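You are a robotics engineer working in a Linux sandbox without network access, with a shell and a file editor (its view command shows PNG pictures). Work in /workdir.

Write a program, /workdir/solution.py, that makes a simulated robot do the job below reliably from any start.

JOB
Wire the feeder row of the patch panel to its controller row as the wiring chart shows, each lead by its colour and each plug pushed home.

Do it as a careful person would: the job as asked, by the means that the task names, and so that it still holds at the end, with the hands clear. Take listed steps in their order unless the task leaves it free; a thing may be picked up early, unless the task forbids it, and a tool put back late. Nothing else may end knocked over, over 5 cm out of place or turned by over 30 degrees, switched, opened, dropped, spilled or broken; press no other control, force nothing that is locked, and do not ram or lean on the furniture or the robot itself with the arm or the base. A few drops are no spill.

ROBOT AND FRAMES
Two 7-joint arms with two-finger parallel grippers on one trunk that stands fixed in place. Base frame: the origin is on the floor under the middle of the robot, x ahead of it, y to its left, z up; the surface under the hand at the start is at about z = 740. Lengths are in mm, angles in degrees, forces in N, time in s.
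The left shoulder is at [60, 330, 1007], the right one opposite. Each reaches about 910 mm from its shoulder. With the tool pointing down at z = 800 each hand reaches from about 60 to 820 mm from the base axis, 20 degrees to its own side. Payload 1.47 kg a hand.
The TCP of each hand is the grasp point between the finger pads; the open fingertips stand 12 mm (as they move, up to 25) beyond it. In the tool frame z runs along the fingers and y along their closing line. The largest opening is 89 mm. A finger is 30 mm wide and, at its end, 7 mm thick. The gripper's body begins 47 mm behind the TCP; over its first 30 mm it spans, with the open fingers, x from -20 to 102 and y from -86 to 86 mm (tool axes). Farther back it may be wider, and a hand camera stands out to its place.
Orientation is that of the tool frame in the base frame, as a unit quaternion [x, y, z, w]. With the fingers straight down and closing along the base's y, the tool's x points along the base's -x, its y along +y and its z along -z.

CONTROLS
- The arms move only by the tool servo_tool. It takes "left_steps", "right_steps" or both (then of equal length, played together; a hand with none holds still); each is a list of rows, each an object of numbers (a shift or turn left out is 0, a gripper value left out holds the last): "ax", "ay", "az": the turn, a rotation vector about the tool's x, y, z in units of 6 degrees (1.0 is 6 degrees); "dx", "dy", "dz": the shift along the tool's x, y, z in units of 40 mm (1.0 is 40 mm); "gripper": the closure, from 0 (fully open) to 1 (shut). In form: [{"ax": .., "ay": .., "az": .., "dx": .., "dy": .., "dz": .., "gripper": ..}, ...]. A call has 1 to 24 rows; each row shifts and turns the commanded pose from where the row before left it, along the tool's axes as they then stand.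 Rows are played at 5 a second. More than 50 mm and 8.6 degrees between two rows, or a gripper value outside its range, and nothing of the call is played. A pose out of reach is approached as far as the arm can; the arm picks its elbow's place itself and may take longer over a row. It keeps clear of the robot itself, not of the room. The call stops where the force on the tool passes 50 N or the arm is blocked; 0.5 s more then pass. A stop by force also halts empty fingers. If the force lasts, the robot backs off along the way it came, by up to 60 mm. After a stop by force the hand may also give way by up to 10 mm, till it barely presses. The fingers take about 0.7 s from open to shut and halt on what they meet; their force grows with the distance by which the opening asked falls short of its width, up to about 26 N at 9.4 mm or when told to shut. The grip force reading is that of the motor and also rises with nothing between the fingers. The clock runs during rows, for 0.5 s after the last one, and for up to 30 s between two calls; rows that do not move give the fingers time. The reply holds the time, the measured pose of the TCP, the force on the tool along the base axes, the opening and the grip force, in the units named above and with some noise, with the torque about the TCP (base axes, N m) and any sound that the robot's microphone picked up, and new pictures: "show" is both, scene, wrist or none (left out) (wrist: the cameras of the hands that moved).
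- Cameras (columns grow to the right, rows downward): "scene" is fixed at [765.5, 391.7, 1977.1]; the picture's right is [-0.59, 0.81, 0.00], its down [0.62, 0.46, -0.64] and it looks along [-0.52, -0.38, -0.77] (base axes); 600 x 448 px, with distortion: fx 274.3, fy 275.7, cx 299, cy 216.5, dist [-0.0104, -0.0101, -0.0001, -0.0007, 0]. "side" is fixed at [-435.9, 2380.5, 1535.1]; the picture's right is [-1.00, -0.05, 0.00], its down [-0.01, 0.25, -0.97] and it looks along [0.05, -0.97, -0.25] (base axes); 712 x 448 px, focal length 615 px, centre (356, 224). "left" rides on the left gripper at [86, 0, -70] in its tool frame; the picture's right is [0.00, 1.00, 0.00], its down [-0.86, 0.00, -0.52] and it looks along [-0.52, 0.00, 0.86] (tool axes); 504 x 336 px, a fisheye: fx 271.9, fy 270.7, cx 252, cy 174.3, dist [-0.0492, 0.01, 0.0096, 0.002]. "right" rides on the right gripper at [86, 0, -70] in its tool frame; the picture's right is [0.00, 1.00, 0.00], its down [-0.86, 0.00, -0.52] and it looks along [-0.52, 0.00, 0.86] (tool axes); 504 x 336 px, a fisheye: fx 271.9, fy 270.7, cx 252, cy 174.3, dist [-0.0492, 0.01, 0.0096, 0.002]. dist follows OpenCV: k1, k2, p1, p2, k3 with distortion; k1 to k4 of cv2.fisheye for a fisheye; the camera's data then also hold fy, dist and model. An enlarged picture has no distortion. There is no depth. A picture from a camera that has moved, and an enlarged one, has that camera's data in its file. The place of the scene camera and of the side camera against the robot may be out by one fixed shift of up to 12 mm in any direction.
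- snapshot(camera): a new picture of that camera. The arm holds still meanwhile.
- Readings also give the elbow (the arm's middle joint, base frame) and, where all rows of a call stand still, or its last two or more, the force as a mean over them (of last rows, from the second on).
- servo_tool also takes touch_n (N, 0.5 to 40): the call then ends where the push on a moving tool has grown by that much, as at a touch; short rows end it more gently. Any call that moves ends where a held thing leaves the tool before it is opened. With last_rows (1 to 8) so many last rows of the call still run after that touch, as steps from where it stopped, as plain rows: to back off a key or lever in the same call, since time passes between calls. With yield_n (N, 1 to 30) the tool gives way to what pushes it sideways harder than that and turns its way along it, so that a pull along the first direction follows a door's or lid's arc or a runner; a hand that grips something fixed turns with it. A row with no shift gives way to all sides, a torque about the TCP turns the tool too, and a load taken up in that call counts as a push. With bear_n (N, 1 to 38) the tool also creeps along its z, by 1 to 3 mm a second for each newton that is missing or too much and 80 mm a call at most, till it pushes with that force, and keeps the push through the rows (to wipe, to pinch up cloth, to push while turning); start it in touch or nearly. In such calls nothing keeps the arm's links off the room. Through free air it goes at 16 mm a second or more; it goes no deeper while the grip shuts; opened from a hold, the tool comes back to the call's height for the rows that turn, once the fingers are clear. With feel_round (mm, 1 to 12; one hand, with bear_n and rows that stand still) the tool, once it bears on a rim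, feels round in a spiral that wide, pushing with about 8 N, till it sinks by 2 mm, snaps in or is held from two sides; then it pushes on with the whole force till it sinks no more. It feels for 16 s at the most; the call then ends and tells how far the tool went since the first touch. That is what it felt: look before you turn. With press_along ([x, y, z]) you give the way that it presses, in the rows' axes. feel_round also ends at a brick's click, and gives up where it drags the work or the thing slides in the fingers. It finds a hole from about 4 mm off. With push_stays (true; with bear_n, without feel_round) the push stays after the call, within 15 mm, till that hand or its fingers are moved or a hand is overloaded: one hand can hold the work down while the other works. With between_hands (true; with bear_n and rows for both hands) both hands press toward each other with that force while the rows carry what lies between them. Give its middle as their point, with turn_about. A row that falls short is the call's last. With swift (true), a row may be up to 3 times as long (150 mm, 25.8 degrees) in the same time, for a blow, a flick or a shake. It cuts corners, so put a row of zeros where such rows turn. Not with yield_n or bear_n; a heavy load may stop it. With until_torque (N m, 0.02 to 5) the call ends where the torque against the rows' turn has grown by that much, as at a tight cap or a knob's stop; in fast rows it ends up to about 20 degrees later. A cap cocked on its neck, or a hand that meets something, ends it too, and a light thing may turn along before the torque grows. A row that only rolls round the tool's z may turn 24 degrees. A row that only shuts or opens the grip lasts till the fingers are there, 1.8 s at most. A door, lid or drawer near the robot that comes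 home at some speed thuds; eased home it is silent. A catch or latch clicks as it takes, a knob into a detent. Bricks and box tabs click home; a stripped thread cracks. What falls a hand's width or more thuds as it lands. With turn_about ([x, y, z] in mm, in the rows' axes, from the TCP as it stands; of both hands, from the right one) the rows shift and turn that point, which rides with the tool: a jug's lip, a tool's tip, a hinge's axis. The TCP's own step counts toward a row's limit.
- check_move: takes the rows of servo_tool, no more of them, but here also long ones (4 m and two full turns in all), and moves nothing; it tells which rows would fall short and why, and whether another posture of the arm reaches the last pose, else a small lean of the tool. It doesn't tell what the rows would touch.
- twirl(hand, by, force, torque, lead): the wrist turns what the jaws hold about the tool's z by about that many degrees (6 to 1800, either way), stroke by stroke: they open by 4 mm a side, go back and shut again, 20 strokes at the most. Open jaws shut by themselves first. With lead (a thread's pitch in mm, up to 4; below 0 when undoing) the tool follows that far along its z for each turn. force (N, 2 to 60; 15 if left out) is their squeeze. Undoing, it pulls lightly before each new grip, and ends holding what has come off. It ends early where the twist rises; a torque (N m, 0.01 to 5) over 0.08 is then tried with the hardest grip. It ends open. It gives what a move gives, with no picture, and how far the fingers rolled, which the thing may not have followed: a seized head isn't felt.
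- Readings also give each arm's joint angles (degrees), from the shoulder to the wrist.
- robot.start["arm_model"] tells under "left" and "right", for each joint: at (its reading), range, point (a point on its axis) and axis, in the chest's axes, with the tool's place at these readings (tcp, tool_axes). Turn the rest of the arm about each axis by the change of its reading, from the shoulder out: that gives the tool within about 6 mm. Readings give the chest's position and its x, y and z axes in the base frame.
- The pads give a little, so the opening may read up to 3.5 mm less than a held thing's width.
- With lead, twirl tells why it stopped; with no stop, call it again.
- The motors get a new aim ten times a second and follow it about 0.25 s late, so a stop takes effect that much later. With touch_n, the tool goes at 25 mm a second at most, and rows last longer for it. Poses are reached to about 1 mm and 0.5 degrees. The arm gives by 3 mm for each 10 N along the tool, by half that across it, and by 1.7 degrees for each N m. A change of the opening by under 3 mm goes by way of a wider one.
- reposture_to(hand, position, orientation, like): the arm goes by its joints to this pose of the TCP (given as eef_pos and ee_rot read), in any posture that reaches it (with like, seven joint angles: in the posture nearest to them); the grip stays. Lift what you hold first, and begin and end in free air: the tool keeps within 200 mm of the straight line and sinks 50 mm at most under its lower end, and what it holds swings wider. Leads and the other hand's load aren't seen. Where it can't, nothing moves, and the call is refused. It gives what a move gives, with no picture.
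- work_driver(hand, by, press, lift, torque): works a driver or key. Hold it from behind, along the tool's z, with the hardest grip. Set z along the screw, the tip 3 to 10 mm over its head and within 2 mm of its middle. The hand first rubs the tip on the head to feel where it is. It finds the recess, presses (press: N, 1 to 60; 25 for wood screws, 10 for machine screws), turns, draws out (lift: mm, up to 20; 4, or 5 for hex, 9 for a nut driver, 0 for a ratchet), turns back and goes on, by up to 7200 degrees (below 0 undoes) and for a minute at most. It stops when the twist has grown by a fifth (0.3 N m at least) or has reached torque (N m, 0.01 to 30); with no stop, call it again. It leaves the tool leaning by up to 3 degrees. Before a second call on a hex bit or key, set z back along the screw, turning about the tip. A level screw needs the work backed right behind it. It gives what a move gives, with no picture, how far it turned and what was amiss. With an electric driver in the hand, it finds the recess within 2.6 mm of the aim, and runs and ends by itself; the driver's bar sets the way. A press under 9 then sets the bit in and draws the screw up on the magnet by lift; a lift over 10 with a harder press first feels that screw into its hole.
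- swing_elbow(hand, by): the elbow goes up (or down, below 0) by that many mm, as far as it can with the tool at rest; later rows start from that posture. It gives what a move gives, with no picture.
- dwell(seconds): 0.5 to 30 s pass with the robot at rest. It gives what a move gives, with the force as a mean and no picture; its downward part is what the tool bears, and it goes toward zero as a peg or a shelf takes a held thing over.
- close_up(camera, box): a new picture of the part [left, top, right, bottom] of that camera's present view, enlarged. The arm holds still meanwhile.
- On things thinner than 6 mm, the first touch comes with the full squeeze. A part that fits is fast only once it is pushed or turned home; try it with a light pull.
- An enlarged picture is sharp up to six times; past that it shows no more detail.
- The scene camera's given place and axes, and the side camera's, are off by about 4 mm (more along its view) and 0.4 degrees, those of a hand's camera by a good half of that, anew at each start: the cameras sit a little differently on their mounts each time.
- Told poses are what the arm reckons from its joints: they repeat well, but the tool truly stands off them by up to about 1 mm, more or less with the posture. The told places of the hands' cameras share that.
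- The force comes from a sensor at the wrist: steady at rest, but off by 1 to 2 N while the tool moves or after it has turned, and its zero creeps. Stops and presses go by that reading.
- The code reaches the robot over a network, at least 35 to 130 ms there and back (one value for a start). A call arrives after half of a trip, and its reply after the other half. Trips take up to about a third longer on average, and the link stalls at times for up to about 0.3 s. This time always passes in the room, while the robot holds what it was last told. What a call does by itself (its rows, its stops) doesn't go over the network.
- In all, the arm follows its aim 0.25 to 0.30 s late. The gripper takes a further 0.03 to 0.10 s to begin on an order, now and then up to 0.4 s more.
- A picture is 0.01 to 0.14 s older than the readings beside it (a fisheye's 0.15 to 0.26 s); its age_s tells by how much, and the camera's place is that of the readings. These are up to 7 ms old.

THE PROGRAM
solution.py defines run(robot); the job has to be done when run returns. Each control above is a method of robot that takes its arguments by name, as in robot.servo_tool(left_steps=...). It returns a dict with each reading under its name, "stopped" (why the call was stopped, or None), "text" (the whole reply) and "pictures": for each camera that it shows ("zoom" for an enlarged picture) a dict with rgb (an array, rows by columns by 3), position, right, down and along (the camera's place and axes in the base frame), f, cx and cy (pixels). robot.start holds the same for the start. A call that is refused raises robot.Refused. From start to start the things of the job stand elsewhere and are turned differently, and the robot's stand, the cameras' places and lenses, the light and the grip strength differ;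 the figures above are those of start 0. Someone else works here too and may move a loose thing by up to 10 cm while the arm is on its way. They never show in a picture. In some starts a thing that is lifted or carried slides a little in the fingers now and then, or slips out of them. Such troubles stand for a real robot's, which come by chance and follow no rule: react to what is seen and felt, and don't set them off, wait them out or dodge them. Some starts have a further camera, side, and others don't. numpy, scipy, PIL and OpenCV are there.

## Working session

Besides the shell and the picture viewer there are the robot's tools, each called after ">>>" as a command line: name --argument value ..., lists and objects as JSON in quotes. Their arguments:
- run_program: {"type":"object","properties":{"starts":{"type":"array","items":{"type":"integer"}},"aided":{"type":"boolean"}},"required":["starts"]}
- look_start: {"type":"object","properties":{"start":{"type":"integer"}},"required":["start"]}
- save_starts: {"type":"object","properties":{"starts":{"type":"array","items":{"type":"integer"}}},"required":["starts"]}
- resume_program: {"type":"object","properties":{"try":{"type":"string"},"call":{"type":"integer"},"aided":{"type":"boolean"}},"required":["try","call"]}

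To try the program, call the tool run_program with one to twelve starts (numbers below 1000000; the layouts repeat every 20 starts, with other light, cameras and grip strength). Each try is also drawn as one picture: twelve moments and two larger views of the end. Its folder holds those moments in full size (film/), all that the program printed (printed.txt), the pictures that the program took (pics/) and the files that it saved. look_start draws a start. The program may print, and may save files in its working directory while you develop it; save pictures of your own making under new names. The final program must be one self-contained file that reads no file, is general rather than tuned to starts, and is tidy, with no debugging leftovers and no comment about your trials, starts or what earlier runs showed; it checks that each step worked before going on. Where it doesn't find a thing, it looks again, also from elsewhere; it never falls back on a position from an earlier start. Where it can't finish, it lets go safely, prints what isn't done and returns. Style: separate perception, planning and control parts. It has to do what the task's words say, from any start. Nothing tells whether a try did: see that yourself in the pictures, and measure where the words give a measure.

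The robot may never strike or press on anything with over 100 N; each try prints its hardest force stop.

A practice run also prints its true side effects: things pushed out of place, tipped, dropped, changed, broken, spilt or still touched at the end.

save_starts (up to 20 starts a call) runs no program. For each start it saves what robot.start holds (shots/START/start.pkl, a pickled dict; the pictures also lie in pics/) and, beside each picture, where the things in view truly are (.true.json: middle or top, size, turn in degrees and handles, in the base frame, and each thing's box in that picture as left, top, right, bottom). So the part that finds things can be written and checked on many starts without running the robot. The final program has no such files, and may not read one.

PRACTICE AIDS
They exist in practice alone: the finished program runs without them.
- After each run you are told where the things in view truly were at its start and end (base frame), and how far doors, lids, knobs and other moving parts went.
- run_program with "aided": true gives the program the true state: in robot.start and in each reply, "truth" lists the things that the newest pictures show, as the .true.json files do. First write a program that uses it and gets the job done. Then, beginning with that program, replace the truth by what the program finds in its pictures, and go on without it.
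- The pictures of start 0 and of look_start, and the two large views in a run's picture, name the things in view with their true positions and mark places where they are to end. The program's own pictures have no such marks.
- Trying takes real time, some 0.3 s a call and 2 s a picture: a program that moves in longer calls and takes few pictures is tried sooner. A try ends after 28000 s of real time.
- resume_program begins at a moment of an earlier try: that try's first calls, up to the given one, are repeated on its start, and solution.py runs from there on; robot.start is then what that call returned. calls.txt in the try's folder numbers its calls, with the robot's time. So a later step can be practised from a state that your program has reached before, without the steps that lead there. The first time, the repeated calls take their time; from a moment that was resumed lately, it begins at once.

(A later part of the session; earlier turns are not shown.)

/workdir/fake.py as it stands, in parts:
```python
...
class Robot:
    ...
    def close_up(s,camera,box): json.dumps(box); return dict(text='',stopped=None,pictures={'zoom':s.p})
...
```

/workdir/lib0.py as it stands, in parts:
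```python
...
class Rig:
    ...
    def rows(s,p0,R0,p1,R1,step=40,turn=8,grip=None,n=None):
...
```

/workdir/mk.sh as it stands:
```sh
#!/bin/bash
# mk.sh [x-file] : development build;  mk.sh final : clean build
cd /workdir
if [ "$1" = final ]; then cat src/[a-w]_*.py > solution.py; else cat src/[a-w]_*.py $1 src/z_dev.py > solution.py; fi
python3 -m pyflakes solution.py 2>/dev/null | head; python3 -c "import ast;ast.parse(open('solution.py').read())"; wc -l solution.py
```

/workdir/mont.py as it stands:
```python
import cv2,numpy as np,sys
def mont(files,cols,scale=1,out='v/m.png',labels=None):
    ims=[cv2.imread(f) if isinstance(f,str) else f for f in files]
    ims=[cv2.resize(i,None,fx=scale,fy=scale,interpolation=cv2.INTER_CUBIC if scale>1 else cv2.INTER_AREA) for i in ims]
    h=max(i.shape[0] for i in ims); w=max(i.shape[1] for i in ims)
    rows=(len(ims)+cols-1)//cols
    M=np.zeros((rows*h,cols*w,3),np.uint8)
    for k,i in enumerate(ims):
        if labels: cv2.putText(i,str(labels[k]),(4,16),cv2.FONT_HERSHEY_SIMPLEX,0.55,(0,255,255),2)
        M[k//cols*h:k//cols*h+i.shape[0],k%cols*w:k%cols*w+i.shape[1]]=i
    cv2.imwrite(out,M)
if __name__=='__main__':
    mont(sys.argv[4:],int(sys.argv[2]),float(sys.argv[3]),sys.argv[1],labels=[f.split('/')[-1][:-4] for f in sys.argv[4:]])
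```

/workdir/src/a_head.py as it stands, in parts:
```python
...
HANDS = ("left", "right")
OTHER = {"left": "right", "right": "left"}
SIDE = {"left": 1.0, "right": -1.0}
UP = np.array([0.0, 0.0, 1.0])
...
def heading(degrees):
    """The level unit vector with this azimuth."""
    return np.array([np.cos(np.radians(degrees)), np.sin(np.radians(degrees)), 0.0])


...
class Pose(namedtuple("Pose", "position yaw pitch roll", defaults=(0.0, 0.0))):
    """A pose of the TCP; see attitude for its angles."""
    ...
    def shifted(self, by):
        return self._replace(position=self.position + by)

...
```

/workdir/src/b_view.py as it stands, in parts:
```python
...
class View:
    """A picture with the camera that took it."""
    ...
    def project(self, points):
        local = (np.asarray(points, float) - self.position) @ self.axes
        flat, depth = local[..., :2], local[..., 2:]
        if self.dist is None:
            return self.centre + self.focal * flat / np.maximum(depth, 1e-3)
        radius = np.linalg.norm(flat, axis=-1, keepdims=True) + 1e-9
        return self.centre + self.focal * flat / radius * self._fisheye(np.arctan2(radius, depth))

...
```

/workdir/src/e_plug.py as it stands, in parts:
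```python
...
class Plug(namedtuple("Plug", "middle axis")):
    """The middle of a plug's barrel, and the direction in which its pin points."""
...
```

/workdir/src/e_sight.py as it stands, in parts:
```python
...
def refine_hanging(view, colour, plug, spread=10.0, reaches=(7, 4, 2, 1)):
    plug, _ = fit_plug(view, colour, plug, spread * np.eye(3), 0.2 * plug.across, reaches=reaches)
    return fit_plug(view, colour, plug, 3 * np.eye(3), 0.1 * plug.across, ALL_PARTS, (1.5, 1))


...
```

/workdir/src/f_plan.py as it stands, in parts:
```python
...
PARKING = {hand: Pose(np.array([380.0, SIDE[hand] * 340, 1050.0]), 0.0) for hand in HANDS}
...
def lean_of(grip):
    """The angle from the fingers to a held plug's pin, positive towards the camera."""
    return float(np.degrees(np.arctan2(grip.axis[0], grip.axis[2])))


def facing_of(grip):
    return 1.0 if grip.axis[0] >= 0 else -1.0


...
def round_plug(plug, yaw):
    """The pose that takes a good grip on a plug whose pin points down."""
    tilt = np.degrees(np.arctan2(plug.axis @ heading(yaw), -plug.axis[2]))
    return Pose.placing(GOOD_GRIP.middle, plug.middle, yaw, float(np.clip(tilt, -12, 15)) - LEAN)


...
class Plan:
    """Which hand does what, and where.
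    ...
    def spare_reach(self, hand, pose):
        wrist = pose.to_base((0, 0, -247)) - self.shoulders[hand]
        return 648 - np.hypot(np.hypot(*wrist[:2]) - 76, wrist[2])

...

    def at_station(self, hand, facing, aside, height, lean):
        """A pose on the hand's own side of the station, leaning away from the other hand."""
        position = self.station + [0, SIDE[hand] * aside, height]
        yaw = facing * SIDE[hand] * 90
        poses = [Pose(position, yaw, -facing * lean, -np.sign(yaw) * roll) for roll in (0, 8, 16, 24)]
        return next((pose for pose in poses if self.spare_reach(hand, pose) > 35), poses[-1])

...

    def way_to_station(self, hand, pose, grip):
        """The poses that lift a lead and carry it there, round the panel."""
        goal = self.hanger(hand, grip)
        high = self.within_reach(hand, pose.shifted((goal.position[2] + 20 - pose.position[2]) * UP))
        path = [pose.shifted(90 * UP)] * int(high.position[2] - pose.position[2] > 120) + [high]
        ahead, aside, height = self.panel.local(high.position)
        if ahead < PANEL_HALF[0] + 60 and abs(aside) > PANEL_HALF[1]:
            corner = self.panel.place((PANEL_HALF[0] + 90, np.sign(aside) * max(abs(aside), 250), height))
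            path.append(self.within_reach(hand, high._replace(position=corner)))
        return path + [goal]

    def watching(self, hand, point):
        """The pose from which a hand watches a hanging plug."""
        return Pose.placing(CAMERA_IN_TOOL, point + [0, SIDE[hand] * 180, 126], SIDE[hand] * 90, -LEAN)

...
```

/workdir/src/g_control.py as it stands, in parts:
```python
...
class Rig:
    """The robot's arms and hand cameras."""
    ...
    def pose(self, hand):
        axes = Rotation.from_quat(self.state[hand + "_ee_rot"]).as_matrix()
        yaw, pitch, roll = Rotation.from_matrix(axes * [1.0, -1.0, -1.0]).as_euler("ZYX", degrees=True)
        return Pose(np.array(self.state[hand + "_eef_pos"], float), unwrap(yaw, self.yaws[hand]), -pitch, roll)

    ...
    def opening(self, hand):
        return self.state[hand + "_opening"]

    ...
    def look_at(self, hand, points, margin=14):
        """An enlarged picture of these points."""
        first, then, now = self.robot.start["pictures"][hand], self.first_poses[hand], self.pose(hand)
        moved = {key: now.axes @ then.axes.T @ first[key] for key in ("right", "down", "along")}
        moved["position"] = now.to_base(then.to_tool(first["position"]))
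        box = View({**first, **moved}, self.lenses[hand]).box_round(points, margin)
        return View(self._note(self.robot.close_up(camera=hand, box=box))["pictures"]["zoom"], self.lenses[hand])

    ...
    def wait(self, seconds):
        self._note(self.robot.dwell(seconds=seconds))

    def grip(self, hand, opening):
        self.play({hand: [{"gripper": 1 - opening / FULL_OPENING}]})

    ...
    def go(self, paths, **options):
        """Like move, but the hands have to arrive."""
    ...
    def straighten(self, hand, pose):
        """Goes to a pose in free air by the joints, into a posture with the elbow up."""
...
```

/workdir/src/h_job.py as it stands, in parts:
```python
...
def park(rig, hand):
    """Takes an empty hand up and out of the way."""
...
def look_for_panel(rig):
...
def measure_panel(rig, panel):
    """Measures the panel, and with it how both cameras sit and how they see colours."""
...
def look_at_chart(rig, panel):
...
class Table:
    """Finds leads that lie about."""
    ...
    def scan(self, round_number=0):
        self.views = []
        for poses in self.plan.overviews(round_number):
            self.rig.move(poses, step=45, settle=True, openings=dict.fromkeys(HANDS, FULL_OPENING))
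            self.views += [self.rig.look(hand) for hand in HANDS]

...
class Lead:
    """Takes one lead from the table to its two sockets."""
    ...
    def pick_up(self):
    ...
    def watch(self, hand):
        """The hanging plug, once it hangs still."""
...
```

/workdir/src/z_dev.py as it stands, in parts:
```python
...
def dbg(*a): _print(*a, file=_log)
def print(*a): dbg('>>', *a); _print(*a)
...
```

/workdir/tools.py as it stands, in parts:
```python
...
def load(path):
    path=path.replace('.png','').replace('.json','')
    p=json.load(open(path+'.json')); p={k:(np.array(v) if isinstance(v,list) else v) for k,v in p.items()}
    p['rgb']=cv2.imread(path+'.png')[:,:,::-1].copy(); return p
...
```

```bash
cd /workdir && cat src/z_dev.py lg.sh pm.sh dev.py; ls runs; ls runs/013_start8 | head -30
```

```text
# ---- development only ----
import pickle, time as _time
np.set_printoptions(suppress=True, precision=2, linewidth=200)
_print = print
_log = open('dev.txt', 'w', buffering=1)
def dbg(*a): _print(*a, file=_log)
def print(*a): dbg('>>', *a); _print(*a)
class Spy:
    """Wraps the robot: logs each call and records truth beside each picture."""
    def __init__(s, robot):
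        s._r = robot; s.start = robot.start; s.Refused = robot.Refused; s.n = 0; s.log = []
    def __getattr__(s, name):
        f = getattr(s._r, name)
        def call(**kw):
            s.n += 1
            try: l = f(**kw)
            except s.Refused as e:
                dbg(f'  #{s.n} {name} REFUSED {e}'); raise
            if name in ('snapshot', 'close_up'):
                dbg(f"  #{s.n} {name} {kw.get('camera')} {kw.get('box', '')}")
            elif name != 'check_move':
                hs = [h for h in HANDS if h + '_steps' in kw or kw.get('hand') == h]
                opt = {k: v for k, v in kw.items() if k in ('touch_n', 'bear_n', 'feel_round', 'seconds')}
                for h in hs or [None]:
                    if h: dbg(f"  #{s.n} t={l['time']} {name[:5]} {h[0].upper()} n={len(kw.get(h + '_steps', []))} {opt or ''} p={l[h + '_eef_pos']} F={l[h + '_wrist_force']} op={l[h + '_opening']} J={[round(v) for v in l[h + '_joint angles']]}")
                    else: dbg(f"  #{s.n} t={l['time']} {name} {opt}")
                extra = [x for x in l['text'].split('\n') if x.strip() and not x.startswith(('left_', 'right_', 'time', 'chest', 'left joints', 'right joints'))]
                if extra: dbg('      ', extra)
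            s.log.append((s.n, name, {k: v for k, v in kw.items() if not k.endswith('_steps')}, {k: v for k, v in l.items() if k != 'pictures'}))
            if s.n % 20 == 0: s.dump()
            return l
        return call
    def dump(s): pickle.dump(s.log, open('log.pkl', 'wb'))
_run = run
def run(robot):
    spy = Spy(robot)
    try: _run(spy)
    except Exception:
        import traceback; dbg(traceback.format_exc()); _print('CRASH', traceback.format_exc().splitlines()[-1])
    finally: spy.dump()
#!/bin/bash
# lg.sh run start colour [all] : compact log of one lead
python3 - "$@" <<'P'
import sys,re
run,s,col=sys.argv[1:4]; al=len(sys.argv)>4
cur=None;n=0
for x in open(f'/workdir/runs/{int(run):03d}_start{s}/dev.txt'):
    x=x.rstrip()
    if x.startswith('STEP'): cur=x.split()[1]
    m=re.match(r'  #(\d+)',x)
    if m: n=int(m.group(1))
    if cur!=col and col!='all': continue
    if m:
        if al and 'close_up' not in x and 'snapshot' not in x: print(re.sub(r' J=.*','',x).replace('servo ','').replace(', ',','))
        continue
    if x.startswith('STEP'): x=' '.join(x.split()[:3])+' '+x[x.rindex('['):]
    if x.startswith('     '):
        h=re.findall(r'heard: \w+',x)
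        if 'as much as was asked' in x or 'it sank and' in x or len(x)<40: 
            if not h: continue
            x=' '.join(h)
    x=re.sub(r'Plug\(middle=array\(|axis=array\(|np.float64|\)|\(|,','',x); x=re.sub(r'\s+',' ',x); x=re.sub(r'(\d{2}\.\d)\d',r'\1',x)
    print(n,x[:170])
P
#!/bin/bash
# pm.sh run start cols scale n... : montage of the pictures of these calls
python3 - "$@" <<'P'
import sys
from dev import *
run,s,cols,sc=sys.argv[1:5]; d=f'runs/{int(run):03d}_start{s}'
ims=[cv2.imread(picfile(d,int(n))) for n in sys.argv[5:]]
mont(ims,int(cols),float(sc),'v/a.png',sys.argv[5:])
P
"""offline helpers"""
import sys,os,glob,json,pickle,importlib.util,cv2,numpy as np
from mont import mont
np.set_printoptions(suppress=True,precision=2,linewidth=200)
def dbg(*a): print(*a)
def build(extra=None):
    files=sorted(f for f in glob.glob('/workdir/src/[a-w]_*.py'))
    return ''.join(open(f).read() for f in files)
exec(compile(build(),'sol','exec'),globals())
def pic(path):
    path=path.replace('.png','').replace('.json','')
    p=json.load(open(path+'.json')); p['rgb']=cv2.imread(path+'.png')[:,:,::-1].copy(); return p
def pics(d,kind=''):
    return sorted([f for f in glob.glob(d+'/pics/*%s*.png'%kind)],key=lambda x:int(os.path.basename(x).split('_')[0]))
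def bgr(a): return np.clip(a[...,::-1],0,255).astype(np.uint8).copy()
def truth0(s):
    t=json.load(open(glob.glob(f'/workdir/shots/{s%20}/pics/*scene*.true.json')[0])); return t['things'] if isinstance(t,dict) else t
def lenses011(s):
    mid,yaw,m=pickle.load(open('/workdir/cal011.pkl','rb'))[s]; panel=Panel(mid,yaw)
    f=[x for x in pics(f'/workdir/runs/011_start{s}') if '000_' not in x]; L={}
    for h in HANDS:
        L[h]=Lens(); L[h].mount=m[h]; cs=[]
        for x in f[3:7]+f[8:]:
            if h in x:
                v=View(pic(x),L[h]); cs.append(np.median(v.sample(v.project((panel.sockets[1:,1:]+panel.sockets[1:,:-1])/2))[0],0))
        L[h].gain=200/np.median(cs,0)
    return panel,L,[View(pic(x),L[x.split('_')[-1][:-4]]) for x in f]
def draw(view,plug,parts=('pin','barrel','sleeve'),col=(0,255,255),im=None,k=1):
    im=cv2.resize(bgr(view.rgb),None,fx=k,fy=k,interpolation=cv2.INTER_CUBIC) if im is None else im
    for p in view.project(outline(view,plug,parts)[0]): cv2.circle(im,tuple(int(round(x)) for x in (p+0.5)*k-0.5),1,col,-1)
    return im
def facing(view,p):
    d=unit(p-view.position); a=unit(np.cross(d,UP)); return np.array([a,np.cross(a,d)])
import re
def setup(d):
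    """panel, lenses of a dev run"""
    t=open(d+'/dev.txt').read(); l=[x for x in t.split('\n') if x.startswith('panel')][0]
    n=[float(x) for x in re.findall(r'-?\d+\.?\d*(?:e-?\d+)?',l)]
    panel=Panel(n[:3],n[3]); L={}; f=[x for x in pics(d) if '000_' not in x]
    for k,h in enumerate(HANDS):
        L[h]=Lens(); L[h].mount=np.array(n[4+6*k:10+6*k]); L[h].gain=white_balance([View(pic(x),L[h]) for x in f[1+4*k:5+4*k]],panel)
    return panel,L
def handof(d,n):
    return re.search(r'#%d (?:snapshot|close_up) (\w+)'%n,open(d+'/dev.txt').read()).group(1)
def vw(d,n,L): return View(pic(glob.glob(d+'/pics/%03d_*.png'%n)[0]),L[handof(d,n)])
def picfile(d,n):
    calls=[int(x) for x in re.findall(r'#(\d+) (?:snapshot|close_up) ',open(d+'/dev.txt').read())]
    return [x for x in pics(d) if '/000_' not in x][calls.index(n)]
def vw(d,n,L): return View(pic(picfile(d,n)),L[handof(d,n)])
002_start0
003_start0
004_start0
005_start0
006_start0
007_start0
008_start0
008_start18
008_start4
009_start0
010_start0
010_start1
010_start2
010_start3
010_start4
010_start5
010_start6
010_start7
010_start8
010_start9
011_start1
011_start12
011_start13
011_start15
011_start19
011_start5
011_start6
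011_start8
012_start0
012_start1
012_start19
012_start8
013_start0
013_start15
013_start19
013_start5
013_start6
013_start8
calls.txt
dev.txt
film
film.png
log.pkl
pics
printed.txt
solution.py
```

```bash
cd /workdir && ./lg.sh 13 8 green | head -70; echo; ./lg.sh 13 5 orange | head -50
```

```text
164 STEP green set []
164 candidate green 1.0 [503.5 287.5 747.6] [0. 1. 0.]
167 confirm [503.3 288.4 747.5] [0.05 1. 0.03] 0.99 0.27
168 confirm [464.5 291.6 747.1] [0.07 1. 0.02] 0.99 0.13
169 confirm [479.7 212.0 747.4] [ 0.73 -0.68 0. ] 0.29 0.42
169 pick left 1.0 [464.5 291.6 747.1] [0.07 1. 0.02] [0.54 0.64 0.26 0.36 1.47 1.72]
171 confirm [465.6 291.5 748.1] [0.06 1. 0.02] 1.0 0.11
174 STEP green set ['left']
178 hanging [493.7 16.5 887.6] [-0.02 -0.05 -1. ]
179  zoom [494.1 8.75 890.7] [-0.02 -0.03 -1. ] 0.88
181  zoom [496.4 6.97 890.8] [-0.01 -0.04 -1. ] 0.94
183  zoom [496.4 7.15 890.8] [-0.01 -0.04 -1. ] 0.92
185  near [496.1 5.16 891.7] [-0. -0.03 -1. ] 0.87
187 >> green lead: the right fingers closed to 0 mm not on a plug
190 STEP green set ['left']
192 hanging [497.8 8.11 895.3] [ 0. -0.02 -1. ]
193  zoom [497.0 2.28 898.0] [-0. -0.06 -1. ] 0.9
195  zoom [497.0 2.5 897.9] [-0. -0.07 -1. ] 0.94
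197  near [496.8 1.63 898.3] [ 0. -0.07 -1. ] 0.9
199 >> green lead: the right fingers closed to 0 mm not on a plug
202 STEP green set ['left']
204 hanging [497.7 11.7 897.3] [-0.01 -0.09 -1. ]
205  zoom [496.8 2.78 900.9] [-0.01 -0.07 -1. ] 0.95
207  zoom [496.8 2.85 900.9] [-0.01 -0.07 -1. ] 0.93
209  near [496.6 2.05 901.1] [-0. -0.07 -1. ] 0.89
211 >> green lead: the right fingers closed to 0 mm not on a plug
214 STEP green set ['left']
216 hanging [497.5 9.98 900.1] [-0.01 -0.06 -1. ]
217  zoom [496.7 3.11 903.1] [-0.01 -0.07 -1. ] 0.8
219  zoom [496.7 3.32 903.0] [-0.01 -0.07 -1. ] 0.82
221  near [496.5 2.09 903.5] [-0.01 -0.06 -1. ] 0.89
223 >> green lead: the right fingers closed to 0 mm not on a plug
226 STEP green set ['left']
228 hanging [498.7 18.8 901.5] [-0. 0. -1.]
229  zoom [497.5 9.34 904.9] [-0.01 -0.04 -1. ] 0.86
231  zoom [497.4 9.24 905.0] [-0.01 -0.04 -1. ] 0.86
233  near [497.6 8.16 905.2] [-0. -0.03 -1. ] 0.88
235 >> green lead: the right fingers closed to 0 mm not on a plug
238 STEP green set ['left']
240 hanging [499.1 19.1 902.8] [-0.01 0. -1. ]
241  zoom [497.9 9.5 906.1] [-0.01 -0.04 -1. ] 0.92
243  zoom [497.9 9.58 906.0] [-0.01 -0.04 -1. ] 0.91
245  near [497.6 8.65 906.2] [-0. -0.04 -1. ] 0.89
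247 >> green lead: the right fingers closed to 0 mm not on a plug
250 STEP green set ['left']
252 hanging [500.0 16.4 904.4] [ 0. -0.02 -1. ]
253  zoom [499.1 9.72 906.9] [-0. -0.05 -1. ] 0.89
255  zoom [499.1 10.0 906.8] [-0. -0.05 -1. ] 0.89
257  near [498.8 8.52 907.3] [ 0. -0.04 -1. ] 0.88
259 >> green lead: the right fingers closed to 0 mm not on a plug
262 STEP green set ['left']
264 hanging [498.3 12.2 905.2] [-0.01 -0.01 -1. ]
265  zoom [497.2 4.22 908.1] [-0.01 -0.08 -1. ] 0.91
267  zoom [497.2 4.52 908.1] [-0.01 -0.06 -1. ] 0.91
269  near [496.8 3.79 908.3] [-0.01 -0.08 -1. ] 0.87
271 >> green lead: the right fingers closed to 0 mm not on a plug
274 STEP green set ['left']
276 hanging [499.6 19.1 905.4 ] [-0.01 0.02 -1. ]
277  zoom [498.5 9.76 908.7] [-0.01 -0.04 -1. ] 0.92
279  zoom [498.5 9.86 908.7 ] [-0.01 -0.06 -1. ] 0.9
281  near [498.4 8.93 908.9] [-0. -0.05 -1. ] 0.88
283 >> green lead: the right fingers closed to 0 mm not on a plug
286 >> not done: the green lead

218 STEP orange set []
218 candidate orange 1.0 [ 376.9 -129.3 748.1] [-0.87 -0.5 0. ]
221 confirm [ 375.7 -128.1 748.6] [-0.84 -0.53 0.04] 1.0 0.0
222 confirm [ 393.9 -163.5 748.6] [-0.88 -0.47 0.05] 0.99 0.0
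223 confirm [ 437.8 -116.3 748.2] [ 0.54 -0.84 -0.01] 0.2 0.14
223 pick right -1.0 [ 375.7 -128.1 748.6] [-0.84 -0.53 0.04] [0.43 0.53 0.1 0.55 0.65 0.1]
225 confirm [ 375.9 -128.1 748.5] [-0.85 -0.53 -0. ] 0.99 0.01
228 STEP orange set ['right']
232 hanging [497.8 -5.02 864.1] [-0.2 0.08 -0.98]
233  zoom [498.1 -2.32 865.1] [-0.22 0.18 -0.96] 0.86
235  zoom [498.1 -2.6 865.1] [-0.23 0.22 -0.95] 0.84
237  near [498.2 -3.14 865.3] [-0.24 0.4 -0.88] 0.91
239 >> orange lead: the left fingers closed to 0 mm not on a plug
243 STEP orange set ['right']
245 hanging [494.9 -8.75 852.7] [-0.32 0.09 -0.94]
246  zoom [495.9 -6.18 854.7] [-0.34 0.19 -0.92] 0.84
248  zoom [495.7 -6.54 854.4] [-0.34 0.2 -0.92] 0.85
250  near [496.2 -7.23 854.0] [-0.35 0.34 -0.87] 0.88
252 >> orange lead: the left fingers closed to 0 mm not on a plug
256 STEP orange set ['right']
258 hanging [494.0 -9.17 849.7] [-0.33 0.03 -0.94]
259  zoom [494.5 -6.05 851.9] [-0.35 0.14 -0.93] 0.83
261  zoom [494.5 -6.22 851.9] [-0.36 0.17 -0.92] 0.85
263  near [494.6 -8.08 851.2] [-0.37 0.2 -0.91] 0.96
265 >> orange lead: the left fingers closed to 0 mm not on a plug
269 STEP orange set ['right']
271 hanging [493.9 -8.28 849.9] [-0.34 0.05 -0.94]
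272  zoom [494.6 -6.75 851.3] [-0.34 0.07 -0.94] 0.9
274  near [494.2 -8.01 850.0] [-0.37 0.16 -0.91] 0.89
276 >> orange lead: the left fingers closed to 0 mm not on a plug
280 STEP orange set ['right']
282 hanging [491.9 -5.34 850.0] [-0.35 -0.01 -0.94]
283  zoom [492.7 -5.74 850.2] [-0.36 0.09 -0.93] 0.91
285  near [492.2 -7.37 849.2] [-0.38 0.15 -0.91] 0.83
287 >> orange lead: the left fingers closed to 0 mm not on a plug
291 STEP orange set ['right']
293 hanging [489.5 -2.69 849.6] [-0.36 0.01 -0.93]
294  zoom [490.3 -4.47 848.9] [-0.38 0.13 -0.92] 0.9
296  near [490.6 -5.48 848.3] [-0.39 0.22 -0.89] 0.93
298 >> orange lead: the left fingers closed to 0 mm not on a plug
302 STEP orange set ['right']
304 hanging [486.4 -4.21 847.4] [-0.38 -0.02 -0.93]
305  zoom [487.4 -4.78 848.1] [-0.39 0.06 -0.92] 0.88
307  near [487.5 -6.99 847.4] [-0.41 0.14 -0.9 ] 0.93
309 >> orange lead: the left fingers closed to 0 mm not on a plug
313 STEP orange set ['right']
315 hanging [485.7 -5.13 845.3] [-0.4 0.09 -0.91]
316  zoom [486.4 -1.05 848.1 ] [-0.39 0.03 -0.92] 0.89
318  zoom [486.3 -1.04 848.1] [-0.39 0.04 -0.92] 0.91
320  near [486.2 -3.21 846.8] [-0.41 0.05 -0.91] 0.86
```

```bash
cd /workdir && ./lg.sh 13 8 green all | sed -n 8,40p; ./pm.sh 13 8 4 0.7 167 171 178 185
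```

```text
  #170 t=271.1 L n=19  p=[464.1,291.4,854.8] F=[0.6,-0.8,-0.5] op=88.3
171 confirm [465.6 291.5 748.1] [0.06 1. 0.02] 1.0 0.11
  #172 t=272.6 L n=4  p=[466.1,291.9,793.8] F=[1.1,-0.7,-0.3] op=20.5
  #173 t=274.5 L n=6 {'touch_n': 7} p=[465.2,291.3,770.2] F=[-0.2,0.2,0.1] op=20.5
  #174 t=275.5 L n=1  p=[465.2,291.1,770.1] F=[-0.4,0.4,0.2] op=13.9
174 STEP green set ['left']
  #175 t=281.0 L n=24  p=[479.6,79.6,1095.6] F=[-0.1,0.3,-0.4] op=13.9
  #176 t=281.9 L n=1  p=[481.7,55.8,1094.5] F=[-0.2,0.0,-0.1] op=13.9
  #177 t=285.9 R n=17  p=[482.6,-69.4,943.7] F=[0.1,-0.3,0.0] op=88.3
178 hanging [493.7 16.5 887.6] [-0.02 -0.05 -1. ]
179  zoom [494.1 8.75 890.7] [-0.02 -0.03 -1. ] 0.88
  #180 t=287.4 dwell {'seconds': 0.6}
181  zoom [496.4 6.97 890.8] [-0.01 -0.04 -1. ] 0.94
  #182 t=288.7 dwell {'seconds': 0.6}
183  zoom [496.4 7.15 890.8] [-0.01 -0.04 -1. ] 0.92
  #184 t=290.3 R n=4  p=[496.4,-45.9,911.7] F=[0.1,-0.2,0.2] op=44.0
185  near [496.1 5.16 891.7] [-0. -0.03 -1. ] 0.87
  #186 t=292.4 R n=6  p=[496.2,-3.4,912.8] F=[0.4,-0.3,0.2] op=44.0
  #187 t=293.6 R n=1  p=[496.1,-3.6,912.5] F=[0.3,-0.3,0.0] op=0.0
187 >> green lead: the right fingers closed to 0 mm not on a plug
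  #188 t=294.6 R n=1  p=[496.2,-3.6,912.5] F=[0.3,-0.2,0.0] op=26.0
  #189 t=298.6 R n=17  p=[379.9,-340.1,1050.5] F=[-0.1,0.1,-0.2] op=26.0
  #190 t=299.5 repos R n=0  p=[380.6,-340.2,1049.6] F=[-0.1,0.1,0.2] op=26.0
190 STEP green set ['left']
  #191 t=303.5 R n=17  p=[483.2,-69.9,944.2] F=[0.0,0.0,0.1] op=88.7
192 hanging [497.8 8.11 895.3] [ 0. -0.02 -1. ]
193  zoom [497.0 2.28 898.0] [-0. -0.06 -1. ] 0.9
  #194 t=305.1 dwell {'seconds': 0.6}
195  zoom [497.0 2.5 897.9] [-0. -0.07 -1. ] 0.94
  #196 t=306.6 R n=4  p=[497.0,-49.5,919.2] F=[0.1,-0.1,0.4] op=43.7
197  near [496.8 1.63 898.3] [ 0. -0.07 -1. ] 0.9
  #198 t=308.6 R n=6  p=[497.2,-6.4,919.0] F=[0.1,-0.5,0.2] op=43.7
  #199 t=309.8 R n=1  p=[497.2,-6.5,919.0] F=[0.1,-0.4,0.2] op=0.0
```

View /workdir/v/a.png

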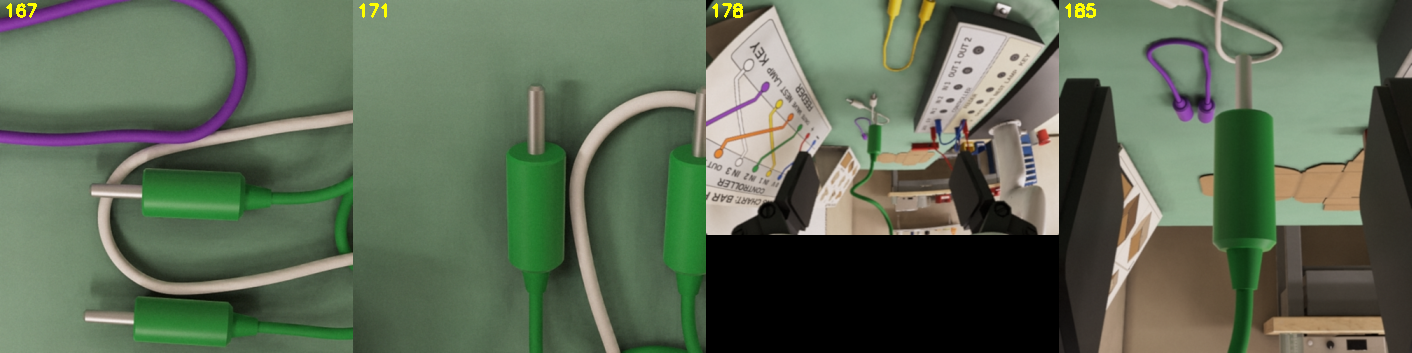

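```bash
cd /workdir && ls runs/013_start8/film runs/013_start5/film; cat runs/013_start8/calls.txt | sed -n 180,190p | cut -c1-200; ./pm.sh 13 5 4 0.7 232 237 245 263
```

```text
runs/013_start5/film:
00_0s.png
01_41s.png
02_72s.png
03_107s.png
04_136s.png
05_189s.png
06_243s.png
07_345s.png
08_429s.png
09_609s.png
10_716s.png
11_829s.png

runs/013_start8/film:
00_0s.png
01_37s.png
02_80s.png
03_120s.png
04_171s.png
05_241s.png
06_303s.png
07_419s.png
08_581s.png
09_718s.png
10_842s.png
11_953s.png
180 287.4 s dwell
181 287.5 s close_up
182 288.7 s dwell
183 288.8 s close_up
184 290.3 s servo_tool
185 290.4 s close_up
186 292.4 s servo_tool
187 293.6 s servo_tool
188 294.6 s servo_tool
189 298.6 s servo_tool
190 299.5 s reposture_to
```

View /workdir/v/a.png

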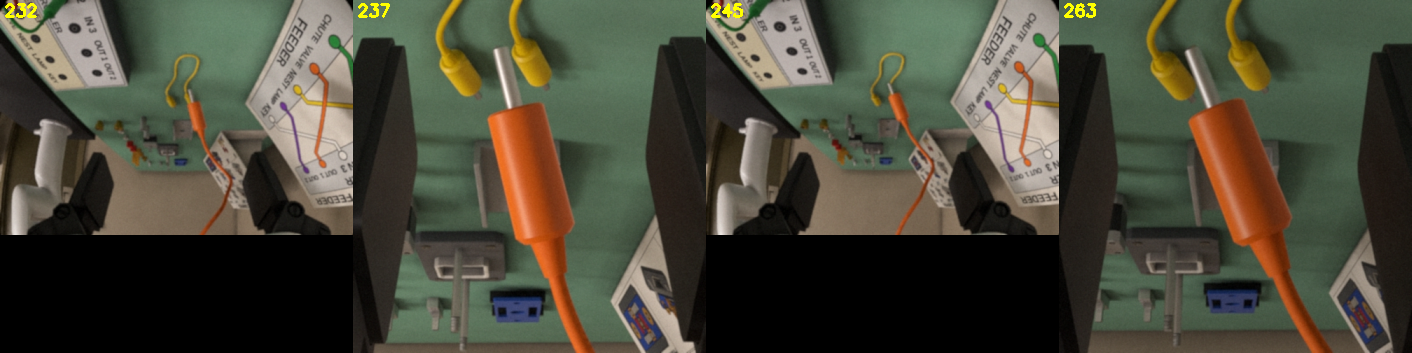

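```bash
cd /workdir && grep -h '>>' runs/013_start*/dev.txt | cut -c1-150 | uniq -c; ./lg.sh 13 8 purple all | head -42 | cut -c1-140
```

```text
      1 >> green lead: its free plug was not seen hanging
      6 >> yellow lead: a plug would not go home
      1 >> not done: the yellow lead
      1 >> purple lead: the right arm cannot change its posture: it found no way there; nothing moved
      1 >> purple lead: its free plug was not seen hanging
      9 >> orange lead: the left fingers closed to 0 mm, not on a plug
      1 >> not done: the orange lead
      4 >> white lead: something lies in the fingers' way
      1 >> white lead: its plug is no longer where it was seen
      9 >> green lead: the right fingers closed to 0 mm, not on a plug
      1 >> not done: the green lead
      1 >> yellow lead: its free plug was not seen hanging
      6 >> purple lead: something lies in the fingers' way
      1 >> not done: the purple lead
424 STEP purple set []
424 candidate purple 1.0 [498.5 401.5 747.6] [-0.13 0.99 0. ]
  #425 t=645.6 L n=6  p=[444.9,402.5,918.0] F=[1.2,-0.3,-0.8] op=88.3
427 confirm [542.2 406.9 748.1] [-0.09 0.99 0.05] 0.98 0.36
428 confirm [523.0 411.9 748.6] [0.08 1. 0.03] 0.95 0.37
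428 pick left 1.0 [542.2 406.9 748.1] [-0.09 0.99 0.05] [0.71 0.81 0.74 0.84]
  #429 t=651.6 L n=20  p=[542.8,406.8,855.7] F=[0.8,-0.4,-0.7] op=88.3
430 confirm [543.5 407.5 748.9] [-0.08 1. 0.04] 1.0 0.36
  #431 t=653.2 L n=4  p=[543.5,407.1,794.1] F=[1.2,-0.2,-0.6] op=20.5
  #432 t=655.1 L n=6 {'touch_n': 7} p=[544.8,407.9,778.1] F=[-0.1,0.0,1.4] op=20.5
432 >> purple lead: something lies in the fingers' way
  #433 t=656.2 L n=1  p=[543.5,407.4,779.1] F=[0.4,-0.3,2.2] op=26.0
  #434 t=657.6 L n=4  p=[543.0,408.2,847.7] F=[-0.2,0.0,0.0] op=26.4
  #435 t=662.1 L n=18  p=[379.3,339.7,1049.7] F=[-0.6,0.1,-0.2] op=26.4
  #436 t=662.9 repos L n=0  p=[379.4,339.9,1049.8] F=[-0.9,0.3,0.1] op=26.4
436 STEP purple set []
436 candidate purple 1.0 [498.5 401.5 747.6] [-0.13 0.99 0. ]
  #437 t=668.5 L n=6  p=[445.2,401.8,917.3] F=[-0.4,0.0,0.0] op=88.7
439 confirm [521.5 411.1 748.5] [0.1 0.99 0.04] 0.95 0.28
440 confirm [542.9 407.1 747.9] [-0.07 1. 0.04] 0.99 0.26
440 pick left 1.0 [521.5 411.1 748.5] [0.1 0.99 0.04] [0.56 0.66 0.51 0.61]
  #441 t=674.2 L n=19  p=[521.7,410.7,855.7] F=[-0.4,-0.1,-0.2] op=88.7
442 confirm [522.8 411.3 749.0] [0.1 0.99 0.04] 0.99 0.29
  #443 t=675.8 L n=4  p=[522.3,411.1,793.5] F=[-0.2,0.1,0.0] op=19.5
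  #444 t=677.7 L n=6 {'touch_n': 7} p=[523.9,411.7,779.5] F=[-0.2,0.2,2.6] op=19.5
444 >> purple lead: something lies in the fingers' way
  #445 t=678.7 L n=1  p=[522.9,412.2,779.7] F=[-0.3,1.0,2.4] op=26.4
  #446 t=680.1 L n=4  p=[522.7,411.8,848.0] F=[-0.1,-0.2,-0.4] op=26.4
  #447 t=684.0 L n=16  p=[380.7,338.6,1051.1] F=[-0.7,0.0,-0.4] op=26.4
  #448 t=684.8 repos L n=0  p=[380.2,339.7,1049.8] F=[-0.1,0.0,0.0] op=26.4
448 STEP purple set []
448 candidate purple 1.0 [498.5 401.5 747.6] [-0.13 0.99 0. ]
  #449 t=689.6 L n=6  p=[444.6,402.5,917.8] F=[-0.3,0.1,0.0] op=88.7
451 confirm [540.8 407.0 748.1] [-0.06 1. 0.03] 1.0 0.36
452 confirm [521.6 411.1 748.6] [0.11 0.99 0.04] 0.97 0.37
452 pick left 1.0 [540.8 407.0 748.1] [-0.06 1. 0.03] [0.72 0.82 0.74 0.84]
  #453 t=695.5 L n=20  p=[541.3,406.8,855.7] F=[0.0,-0.2,0.0] op=88.7
454 confirm [542.3 407.2 748.6] [-0.06 1. 0.03] 1.0 0.37
  #455 t=697.1 L n=4  p=[542.3,408.2,794.3] F=[0.1,-0.3,0.1] op=19.5
  #456 t=699.3 L n=7 {'touch_n': 7} p=[544.6,406.8,777.6] F=[0.6,-0.6,1.7] op=19.5
456 >> purple lead: something lies in the fingers' way
  #457 t=700.3 L n=1  p=[543.8,407.3,778.5] F=[1.1,0.5,2.8] op=25.7Exception ignored on flushing sys.stdout:
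BrokenPipeError: [Errno 32] Broken pipe
```

```bash
cd /workdir && ./lg.sh 13 6 white | head -32 | cut -c1-140; for x in "0 green" "8 yellow" "0 purple"; do ./lg.sh 13 $x | grep -B9 "not seen" | cut -c1-140; echo; done
```

```text
410 STEP white set []
410 candidate white 1.0 [576.9 -14.3 748.2] [-0.5 -0.87 0. ]
413 confirm [576.1 44.1 749.1] [ 0.06 -1. 0.02] 0.9 0.25
414 confirm [555.8 50.6 749.0] [-0.33 -0.94 0.03] 0.99 0.31
415 confirm [ 445.9 -102.4 787.8 ] [ 0.99 -0.13 0. ] 0.57 0.46
415 pick left 1.0 [576.1 44.1 749.1] [ 0.06 -1. 0.02] [0.5 0.62 0.66 0.75 0.64 0.72 0.95 0.89 1.26 1.49 0.92 1.16]
419 confirm [576.9 44.5 749.4] [ 0.06 -1. 0.04] 0.93 0.26
421 >> white lead: something lies in the fingers' way
425 STEP white set []
425 candidate white 1.0 [576.9 -14.3 748.2] [-0.5 -0.87 0. ]
428 confirm [576.9 44.1 749.0] [ 0.07 -1. 0.02] 0.9 0.21
429 confirm [555.5 50.4 749.0] [-0.35 -0.94 0.04] 0.97 0.26
430 confirm [ 445.3 -101.5 787.8] [-0.99 0.14 0.01] 0.53 0.46
430 pick left 1.0 [555.5 50.4 749.0] [-0.35 -0.94 0.04] [0.42 0.54 0.58 0.67 0.57 0.61 0.88 0.78 1.38 1.35 1.05 1.01]
434 confirm [556.1 50.8 749.9 ] [-0.34 -0.94 0.07] 0.96 0.28
436 >> white lead: something lies in the fingers' way
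440 STEP white set []
440 candidate white 1.0 [576.9 -14.3 748.2] [-0.5 -0.87 0. ]
443 confirm [577.6 44.0 748.6] [ 0.08 -1. 0.01] 0.9 0.17
444 confirm [554.8 50.6 748.9] [-0.4 -0.92 0.02] 0.97 0.2
445 confirm [ 447. -100.9 787.9] [-0.99 0.12 -0.02] 0.45 0.46
445 pick left 1.0 [577.6 44.0 748.6] [ 0.08 -1. 0.01] [0.33 0.45 0.49 0.58 0.53 0.51 0.85 0.67]
449 confirm [577.8 44.0 748.7] [ 0.08 -1. 0.03] 0.92 0.17
451 >> white lead: something lies in the fingers' way
455 STEP white set []
455 candidate white 1.0 [576.9 -14.3 748.2] [-0.5 -0.87 0. ]
458 confirm [577.3 44.0 748.5] [ 0.11 -0.99 0.02] 0.9 0.1
459 confirm [551.8 50.8 748.8] [-0.45 -0.89 0.03] 0.98 0.13
460 confirm [ 445.5 -100.2 788.3] [-0.99 0.14 0. ] 0.48 0.51
460 pick left -1.0 [551.8 50.8 748.8] [-0.45 -0.89 0.03] [0.21 0.33 0.35 0.45 0.46 0.36 0.8 0.53]
464 confirm [552.9 51.0 750.0] [-0.43 -0.9 0.05] 1.0 0.13
466 >> white lead: something lies in the fingers' way
165 confirm [418.5 360.4 747.5] [-0.3 -0.96 0. ] 0.15 0.0
165 pick left 1.0 [431.3 413.0 747.7] [0.16 0.99 0.03] [0.0 0.1 0.0 0.1]
167 confirm [432.5 413.8 748.9] [0.15 0.99 0.05] 0.97 0.0
170 STEP green set ['left']
174 hanging [485.1 -59.3 821.2] [ 0.06 -0.22 -0.97]
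175  zoom [485.1 -59.3 821.2] [ 0.06 -0.22 -0.97] 0.0
177 hanging [520.9 -9.88 809.4] [ 0.19 -0.02 -0.98]
178  zoom [520.9 -9.88 809.4] [ 0.19 -0.02 -0.98] 0.0
180 hanging None
180 >> green lead: its free plug was not seen hanging

356 pick right 1.0 [471.4 -61.7 748.6] [-0.1 -0.99 0.04] [0.28 0.44 0.15 0.19 0.21 0.34 0.04 0.1]
358 confirm [471.3 -61.6 749.3] [-0.1 -0.99 0.05] 1.0 0.0
361 STEP yellow set ['right']
364 hanging [507.2 49.1 827.3] [ 0.08 0.16 -0.98]
365  zoom [507.2 49.1 827.3] [ 0.08 0.16 -0.98] 0.0
367 hanging [482.6 46.0 825.0] [-0.02 0.1 -0.99]
368  zoom [482.6 46.0 825.0] [-0.02 0.1 -0.99] 0.0
370 hanging [447.0 32.8 828.3] [-0.17 0.03 -0.98]
371  zoom [447.0 32.8 828.3] [-0.17 0.03 -0.98] 0.0
371 >> yellow lead: its free plug was not seen hanging
```

```bash
cd /workdir && python3 - <<'P'
import re
for s in (0,8,15,19,6,5):
    cur=None;rows=[];seq=[]
    for x in open(f'runs/013_start{s}/dev.txt'):
        if x.startswith('STEP'):
            if seq: rows.append((tag,seq)); seq=[]
            tag=x.split()[1][:3]+('C' if '{0}' in x else 'F')
        if x.startswith('hole') and seq: rows.append((tag,seq)); seq=[]
        if x.startswith(('pushed','entered','felt')):
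            n=[float(v) for v in re.findall(r'-?\d+\.?\d*',x)]
            seq.append(f"{n[0]:.1f}/{n[3]:.0f}{'*' if 'snap' in x else ''}")
    if seq: rows.append((tag,seq))
    print(s,' | '.join(t+' '+' '.join(q[-3:]) for t,q in rows[:16]))
P
```

```text
0 bluF 10.8/9 11.7/11 15.7/8* | bluC 10.3/11 11.0/14 14.6/12* | redF 9.7/8 11.1/10 13.9/9* | redC 10.7/9 11.7/13 14.7/10* | greF 10.7/11 11.9/15 15.2/12* | greC 15.2/0 15.2/6* 15.3/15* | oraF 11.2/11 13.8/9 15.6/11* | oraC 10.4/9 11.1/12 14.4/10* | yelF 14.0/19 14.3/24 15.1/28 | yelF 13.4/16 14.2/23 14.8/29 | yelF 13.5/13 14.1/24 14.8/29 | yelF 12.8/14 13.4/18 14.2/24 | yelF 12.8/14 13.3/21 13.8/28 | yelF 12.8/9 13.8/19 14.1/25 | yelF 13.4/16 14.1/22 14.3/26 | yelF 13.5/15 13.8/19 14.3/25
8 bluF 11.6/14 14.5/12 15.8/15* | bluC 10.5/8 11.8/12 14.8/10* | redF 13.6/16 14.3/21 14.5/23* | redC 10.4/10 13.3/10 15.1/13* | oraF 10.9/10 14.0/9 15.7/12* | oraC 9.9/8 11.2/11 14.0/10* | yelF 10.0/8 11.2/12 14.5/9* | yelC 10.7/12 13.7/13 15.2/15* | purF 11.4/11 13.4/10 15.8/10* | whiF 15.7/-0 15.7/5* 15.8/14* | whiC 10.5/9 13.3/8 14.9/10*
15 bluF 11.1/17 11.9/18 15.7/16* | bluC 10.0/10 10.6/13 13.8/12* | redF 11.4/8 12.1/10 15.3/9* | redC 10.9/10 13.4/10 15.2/11* | greF 10.8/9 11.9/12 14.9/10* | greC 10.5/11 11.6/13 15.0/11* | oraF 11.6/8 12.3/10 15.5/8* | oraC 10.6/10 12.6/10 15.3/10* | yelF 12.2/17 14.6/15 16.0/19* | yelC 11.2/10 13.5/9 15.5/12* | purF 11.9/14 13.5/15 16.4/15* | purC 10.2/11 11.2/14 14.0/12* | whiF 12.1/11 14.5/11 16.6/12* | whiC 10.5/13 11.9/16 13.1/18*
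19 whiF 14.2/0 14.2/5* 14.4/10* | whiC 10.2/8 13.2/9 14.8/12* | purF 15.9/1 15.9/6* 16.0/12* | purC 9.9/9 12.9/9 14.7/10* | yelF 11.7/10 14.2/8 16.2/10* | yelC 15.1/-0 15.1/5* 15.1/13* | oraF 16.0/-6 16.0/3* 16.0/7* | oraC 9.8/7 10.7/11 14.4/8* | greF 14.3/-4 14.3/5* 15.7/14* | greC 10.1/11 11.1/14 13.9/12* | redF 15.8/0 15.9/6* 16.0/13* | redC 10.4/8 11.5/11 14.7/9* | bluF 11.6/11 14.4/11 15.9/14* | bluC 10.1/8 11.1/10 14.6/9*
6 bluF 11.1/10 12.1/12 15.7/10* | bluC 11.4/10 14.1/9 16.0/10* | redF 10.6/7 11.3/10 14.7/8* | redC 11.3/9 12.8/12 16.0/10* | greF 11.1/10 13.3/10 15.9/11* | greC 11.4/9 12.1/12 15.8/10* | oraF 11.7/10 13.5/9 15.7/10* | oraC 11.3/9 12.1/12 15.9/10* | yelF 15.6/1 15.5/6* 15.6/12* | yelC 10.9/8 11.7/11 14.6/9* | purF 11.8/11 14.5/10 16.0/12* | purC 10.7/8 11.5/10 15.7/8* | whiF 10.5/8 13.2/8 15.1/8* | whiC 15.6/1 15.5/5* 15.5/10*
5 bluF 10.7/7 11.7/10 14.2/8* | bluC 10.3/9 12.3/10 14.9/10* | redF 15.5/-1 15.5/6* 15.5/9* | redC 11.7/16 14.1/14 15.2/19* | greF 10.9/9 13.5/10 15.8/10* | greC 9.9/8 11.3/12 14.5/10* | yelF 10.6/8 11.8/12 14.6/10* | yelC -3.6/-0 -0.3/5 | yelC 11.0/15 14.3/13 15.9/16* | purF 11.3/11 13.7/11 15.8/11* | purC 11.1/10 13.8/8 15.5/10* | whiF 10.5/9 12.0/12 15.2/9* | whiC 14.7/2 14.7/6* 14.8/14*
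```

```bash
cd /workdir && cat t_par.py | head -40; nproc; python3 - <<'P'
import pickle
for s in range(20):
    d=pickle.load(open(f'/workdir/shots/{s}/start.pkl','rb')); print(s,d['left_eef_pos'],list(d['pictures']))
P
```

```text
from dev import *
END={0:dict(red=(302,242,864),blue=(321,198,807),green=(329,172,838),white=(349,4,855),orange=(307,55,808)),
8:dict(red=(303,241,867),blue=(314,205,815),yellow=(337,80,827),white=(297,46,845),orange=(330,86,853)),
15:dict(red=(450,200,855),blue=(451,143,830),yellow=(492,39,815),green=(476,121,841),white=(487,-38,870),orange=(454,5,810)),
19:dict(red=(328,-17,839),blue=(333,46,863),yellow=(300,-78,828),green=(324,-66,876),white=(332,-211,833),orange=(334,-116,849)),
6:dict(red=(402,142,864),blue=(403,95,829),yellow=(454,-12,822),green=(408,8,817),white=(422,-76,872),orange=(409,-46,811)),
5:dict(red=(331,188,833),blue=(303,196,822),yellow=(305,129,860),green=(324,171,839),white=(299,45,852))}
W=dict(blue=(0,1),red=(1,0),green=(2,3),orange=(3,5),yellow=(4,2),purple=(5,6),white=(6,4))
def P(x):
    n=[float(v) for v in re.findall(r'-?\d+\.\d*',x)]; return Plug(np.array(n[:3]),np.array(n[3:6]))
rows=[]
for s,E in END.items():
    d=f'runs/013_start{s}'; panel,L=setup(d); conf=[]; last={}; hang={}
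    for x in open(d+'/dev.txt'):
        if x.startswith('STEP'): col=x.split()[1]
        if x.startswith('candidate'): conf=[]
        if x.startswith('confirm') and float(x.split()[-2])>0.5: conf.append(P(x))
        if x.startswith('pick'):
            p=P(x[x.index('Plug'):]); o=[c for c in conf if np.linalg.norm(c.middle-p.middle)>8]
            last[col]=(x.split()[1],x.split()[2],np.sign(np.cross(p.axis,o[0].middle-p.middle)[2]) if o else 0); hang[col]=[]
        if x.startswith('  near'): q=P(x); hang[col].append((round(q.middle[0]-panel.middle[0]-156),q.axis[0]))
    for c,m in E.items():
        f,k=panel.sockets[0,W[c][0]],panel.sockets[1,W[c][1]]; h,fa,su=last[c]
        rows.append((c,s,h,fa,'ux',-SIDE[h]*su,'lean left',round(np.cross(unit(k-f),np.array(m)-(f+k)/2)[2]),'z',m[2],hang[c]))
for r in sorted(rows): print(*r)
2
0 [470.3, 335.4, 994.1] ['scene', 'right', 'left', 'side']
1 [387.8, 52.0, 1066.5] ['scene', 'right', 'left', 'side']
2 [382.5, 83.6, 1081.1] ['scene', 'right', 'left', 'side']
3 [420.8, 192.4, 1014.1] ['scene', 'right', 'left', 'side']
4 [362.8, 146.1, 1092.1] ['scene', 'right', 'left', 'side']
5 [393.4, 243.6, 1100.3] ['scene', 'right', 'left', 'side']
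6 [442.6, 136.3, 999.5] ['scene', 'right', 'left', 'side']
7 [423.0, 186.9, 1036.6] ['scene', 'right', 'left', 'side']
8 [387.3, 254.3, 1082.1] ['scene', 'right', 'left', 'side']
9 [400.3, 232.1, 1042.2] ['scene', 'right', 'left', 'side']
10 [445.4, 125.6, 1026.7] ['scene', 'right', 'left', 'side']
11 [434.0, 160.4, 1002.5] ['scene', 'right', 'left', 'side']
12 [437.3, 152.0, 995.7] ['scene', 'right', 'left', 'side']
13 [384.0, 77.1, 1093.3] ['scene', 'right', 'left', 'side']
14 [425.1, 183.3, 1078.7] ['scene', 'right', 'left', 'side']
15 [344.6, 611.5, 1078.9] ['scene', 'right', 'left', 'side']
16 [436.5, 153.6, 1003.2] ['scene', 'right', 'left', 'side']
17 [402.6, 228.0, 1075.9] ['scene', 'right', 'left', 'side']
18 [421.0, 191.7, 1067.2] ['scene', 'right', 'left', 'side']
19 [460.0, 51.8, 999.2] ['scene', 'right', 'left', 'side']
```

```bash
cd /workdir && python3 - <<'P'
import re
p='src/f_plan.py'; t=open(p).read()
old=t[t.index('    def at_station('):t.index('    def way_to_station(')]
new='''    def at_station(self, hand, facing, aside, height, lean, turn=0.0):
        """A pose on the hand's own side of the station, leaning away from the other hand.

        turn swings it round the station, towards where the wrist has the most room.
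        """
        yaw = facing * SIDE[hand] * (90 - turn)
        position = self.station + facing * aside * heading(yaw) + height * UP
        poses = [Pose(position, yaw, -facing * lean + tip * heading(yaw)[0], -tip * heading(yaw)[1])
                 for tip in (0, 8, 16, 24)]
        return next((pose for pose in poses if self.spare_reach(hand, pose) > 35), poses[-1])

    def hanger(self, hand, grip, turn=0.0):
        """The pose from which the lead's other plug hangs at the station."""
        return self.at_station(hand, facing_of(grip), 55, 268 if abs(lean_of(grip)) > 60 else 232, 0, turn)

'''
open(p,'w').write(t.replace(old,new))
P
cat > src/x_catch.py <<'P'
def zoom_fixed(robot, cam, point, half):
    p = robot.start['pictures'][cam]
    v = View(p); c = v.project(point); h = half * p['f'] / np.linalg.norm(point - v.position)
    robot.close_up(camera=cam, box=[int(c[0] - h), int(c[1] - h), int(c[0] + h), int(c[1] + h)])
def run(robot):
    rig = Rig(robot)
    colour = {387: 'green', 393: 'orange'}[int(robot.start['left_eef_pos'][0])]
    for hand in HANDS:
        rig.straighten(hand, PARKING[hand])
    panel = measure_panel(rig, look_for_panel(rig))
    plan = Plan(panel, look_at_chart(rig, panel), rig.shoulders)
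    table = Table(rig, plan)
    park(rig, "right")
    table.scan()
    lead = Lead(rig, plan, table, colour)
    dbg('STEP', colour, 'x []')
    lead.pick_up()
    (holder, grip), = lead.grips.items(); hand = OTHER[holder]; yaw = SIDE[hand] * 90
    rig.go({holder: plan.way_to_station(holder, rig.pose(holder), grip)}, step=25)
    for turn in (0, 60, 120):
        try:
            rig.go({holder: plan.hanger(holder, grip, turn)}, step=15)
            rig.wait(2)
            plug = lead.watch(hand)
            zoom_fixed(robot, 'side', plug.middle + 70 * UP, 190)
            rig.go({hand: round_plug(plug, yaw).shifted(45 * heading(yaw))}, step=25, settle=True, openings={hand: 44})
            closer, support = refine_hanging(rig.look_at(hand, plug.ends, 20), colour, plug, 3.0)
            dbg('  near', closer, round(support, 2))
            plug = Plug(closer.middle, plug.axis)
            rig.go({hand: round_plug(plug, yaw)}, step=12, settle=True)
            closer, support = refine_hanging(rig.look_at(hand, plug.ends, 30), colour, plug, 6.0)
            dbg('  at', closer, round(support, 2))
            zoom_fixed(robot, 'scene', plug.middle + 50 * UP, 170)
            zoom_fixed(robot, 'side', plug.middle + 70 * UP, 190)
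            rig.grip(hand, 0)
            dbg('closed', turn, rig.opening(hand))
            rig.look_at(hand, plug.ends, 30)
            rig.grip(hand, 50)
            rig.go({hand: plan.watching(hand, plan.station)})
        except Trouble as e:
            dbg('>>', e)
P
./mk.sh src/x_catch.py
```

```text
1366 solution.py
```

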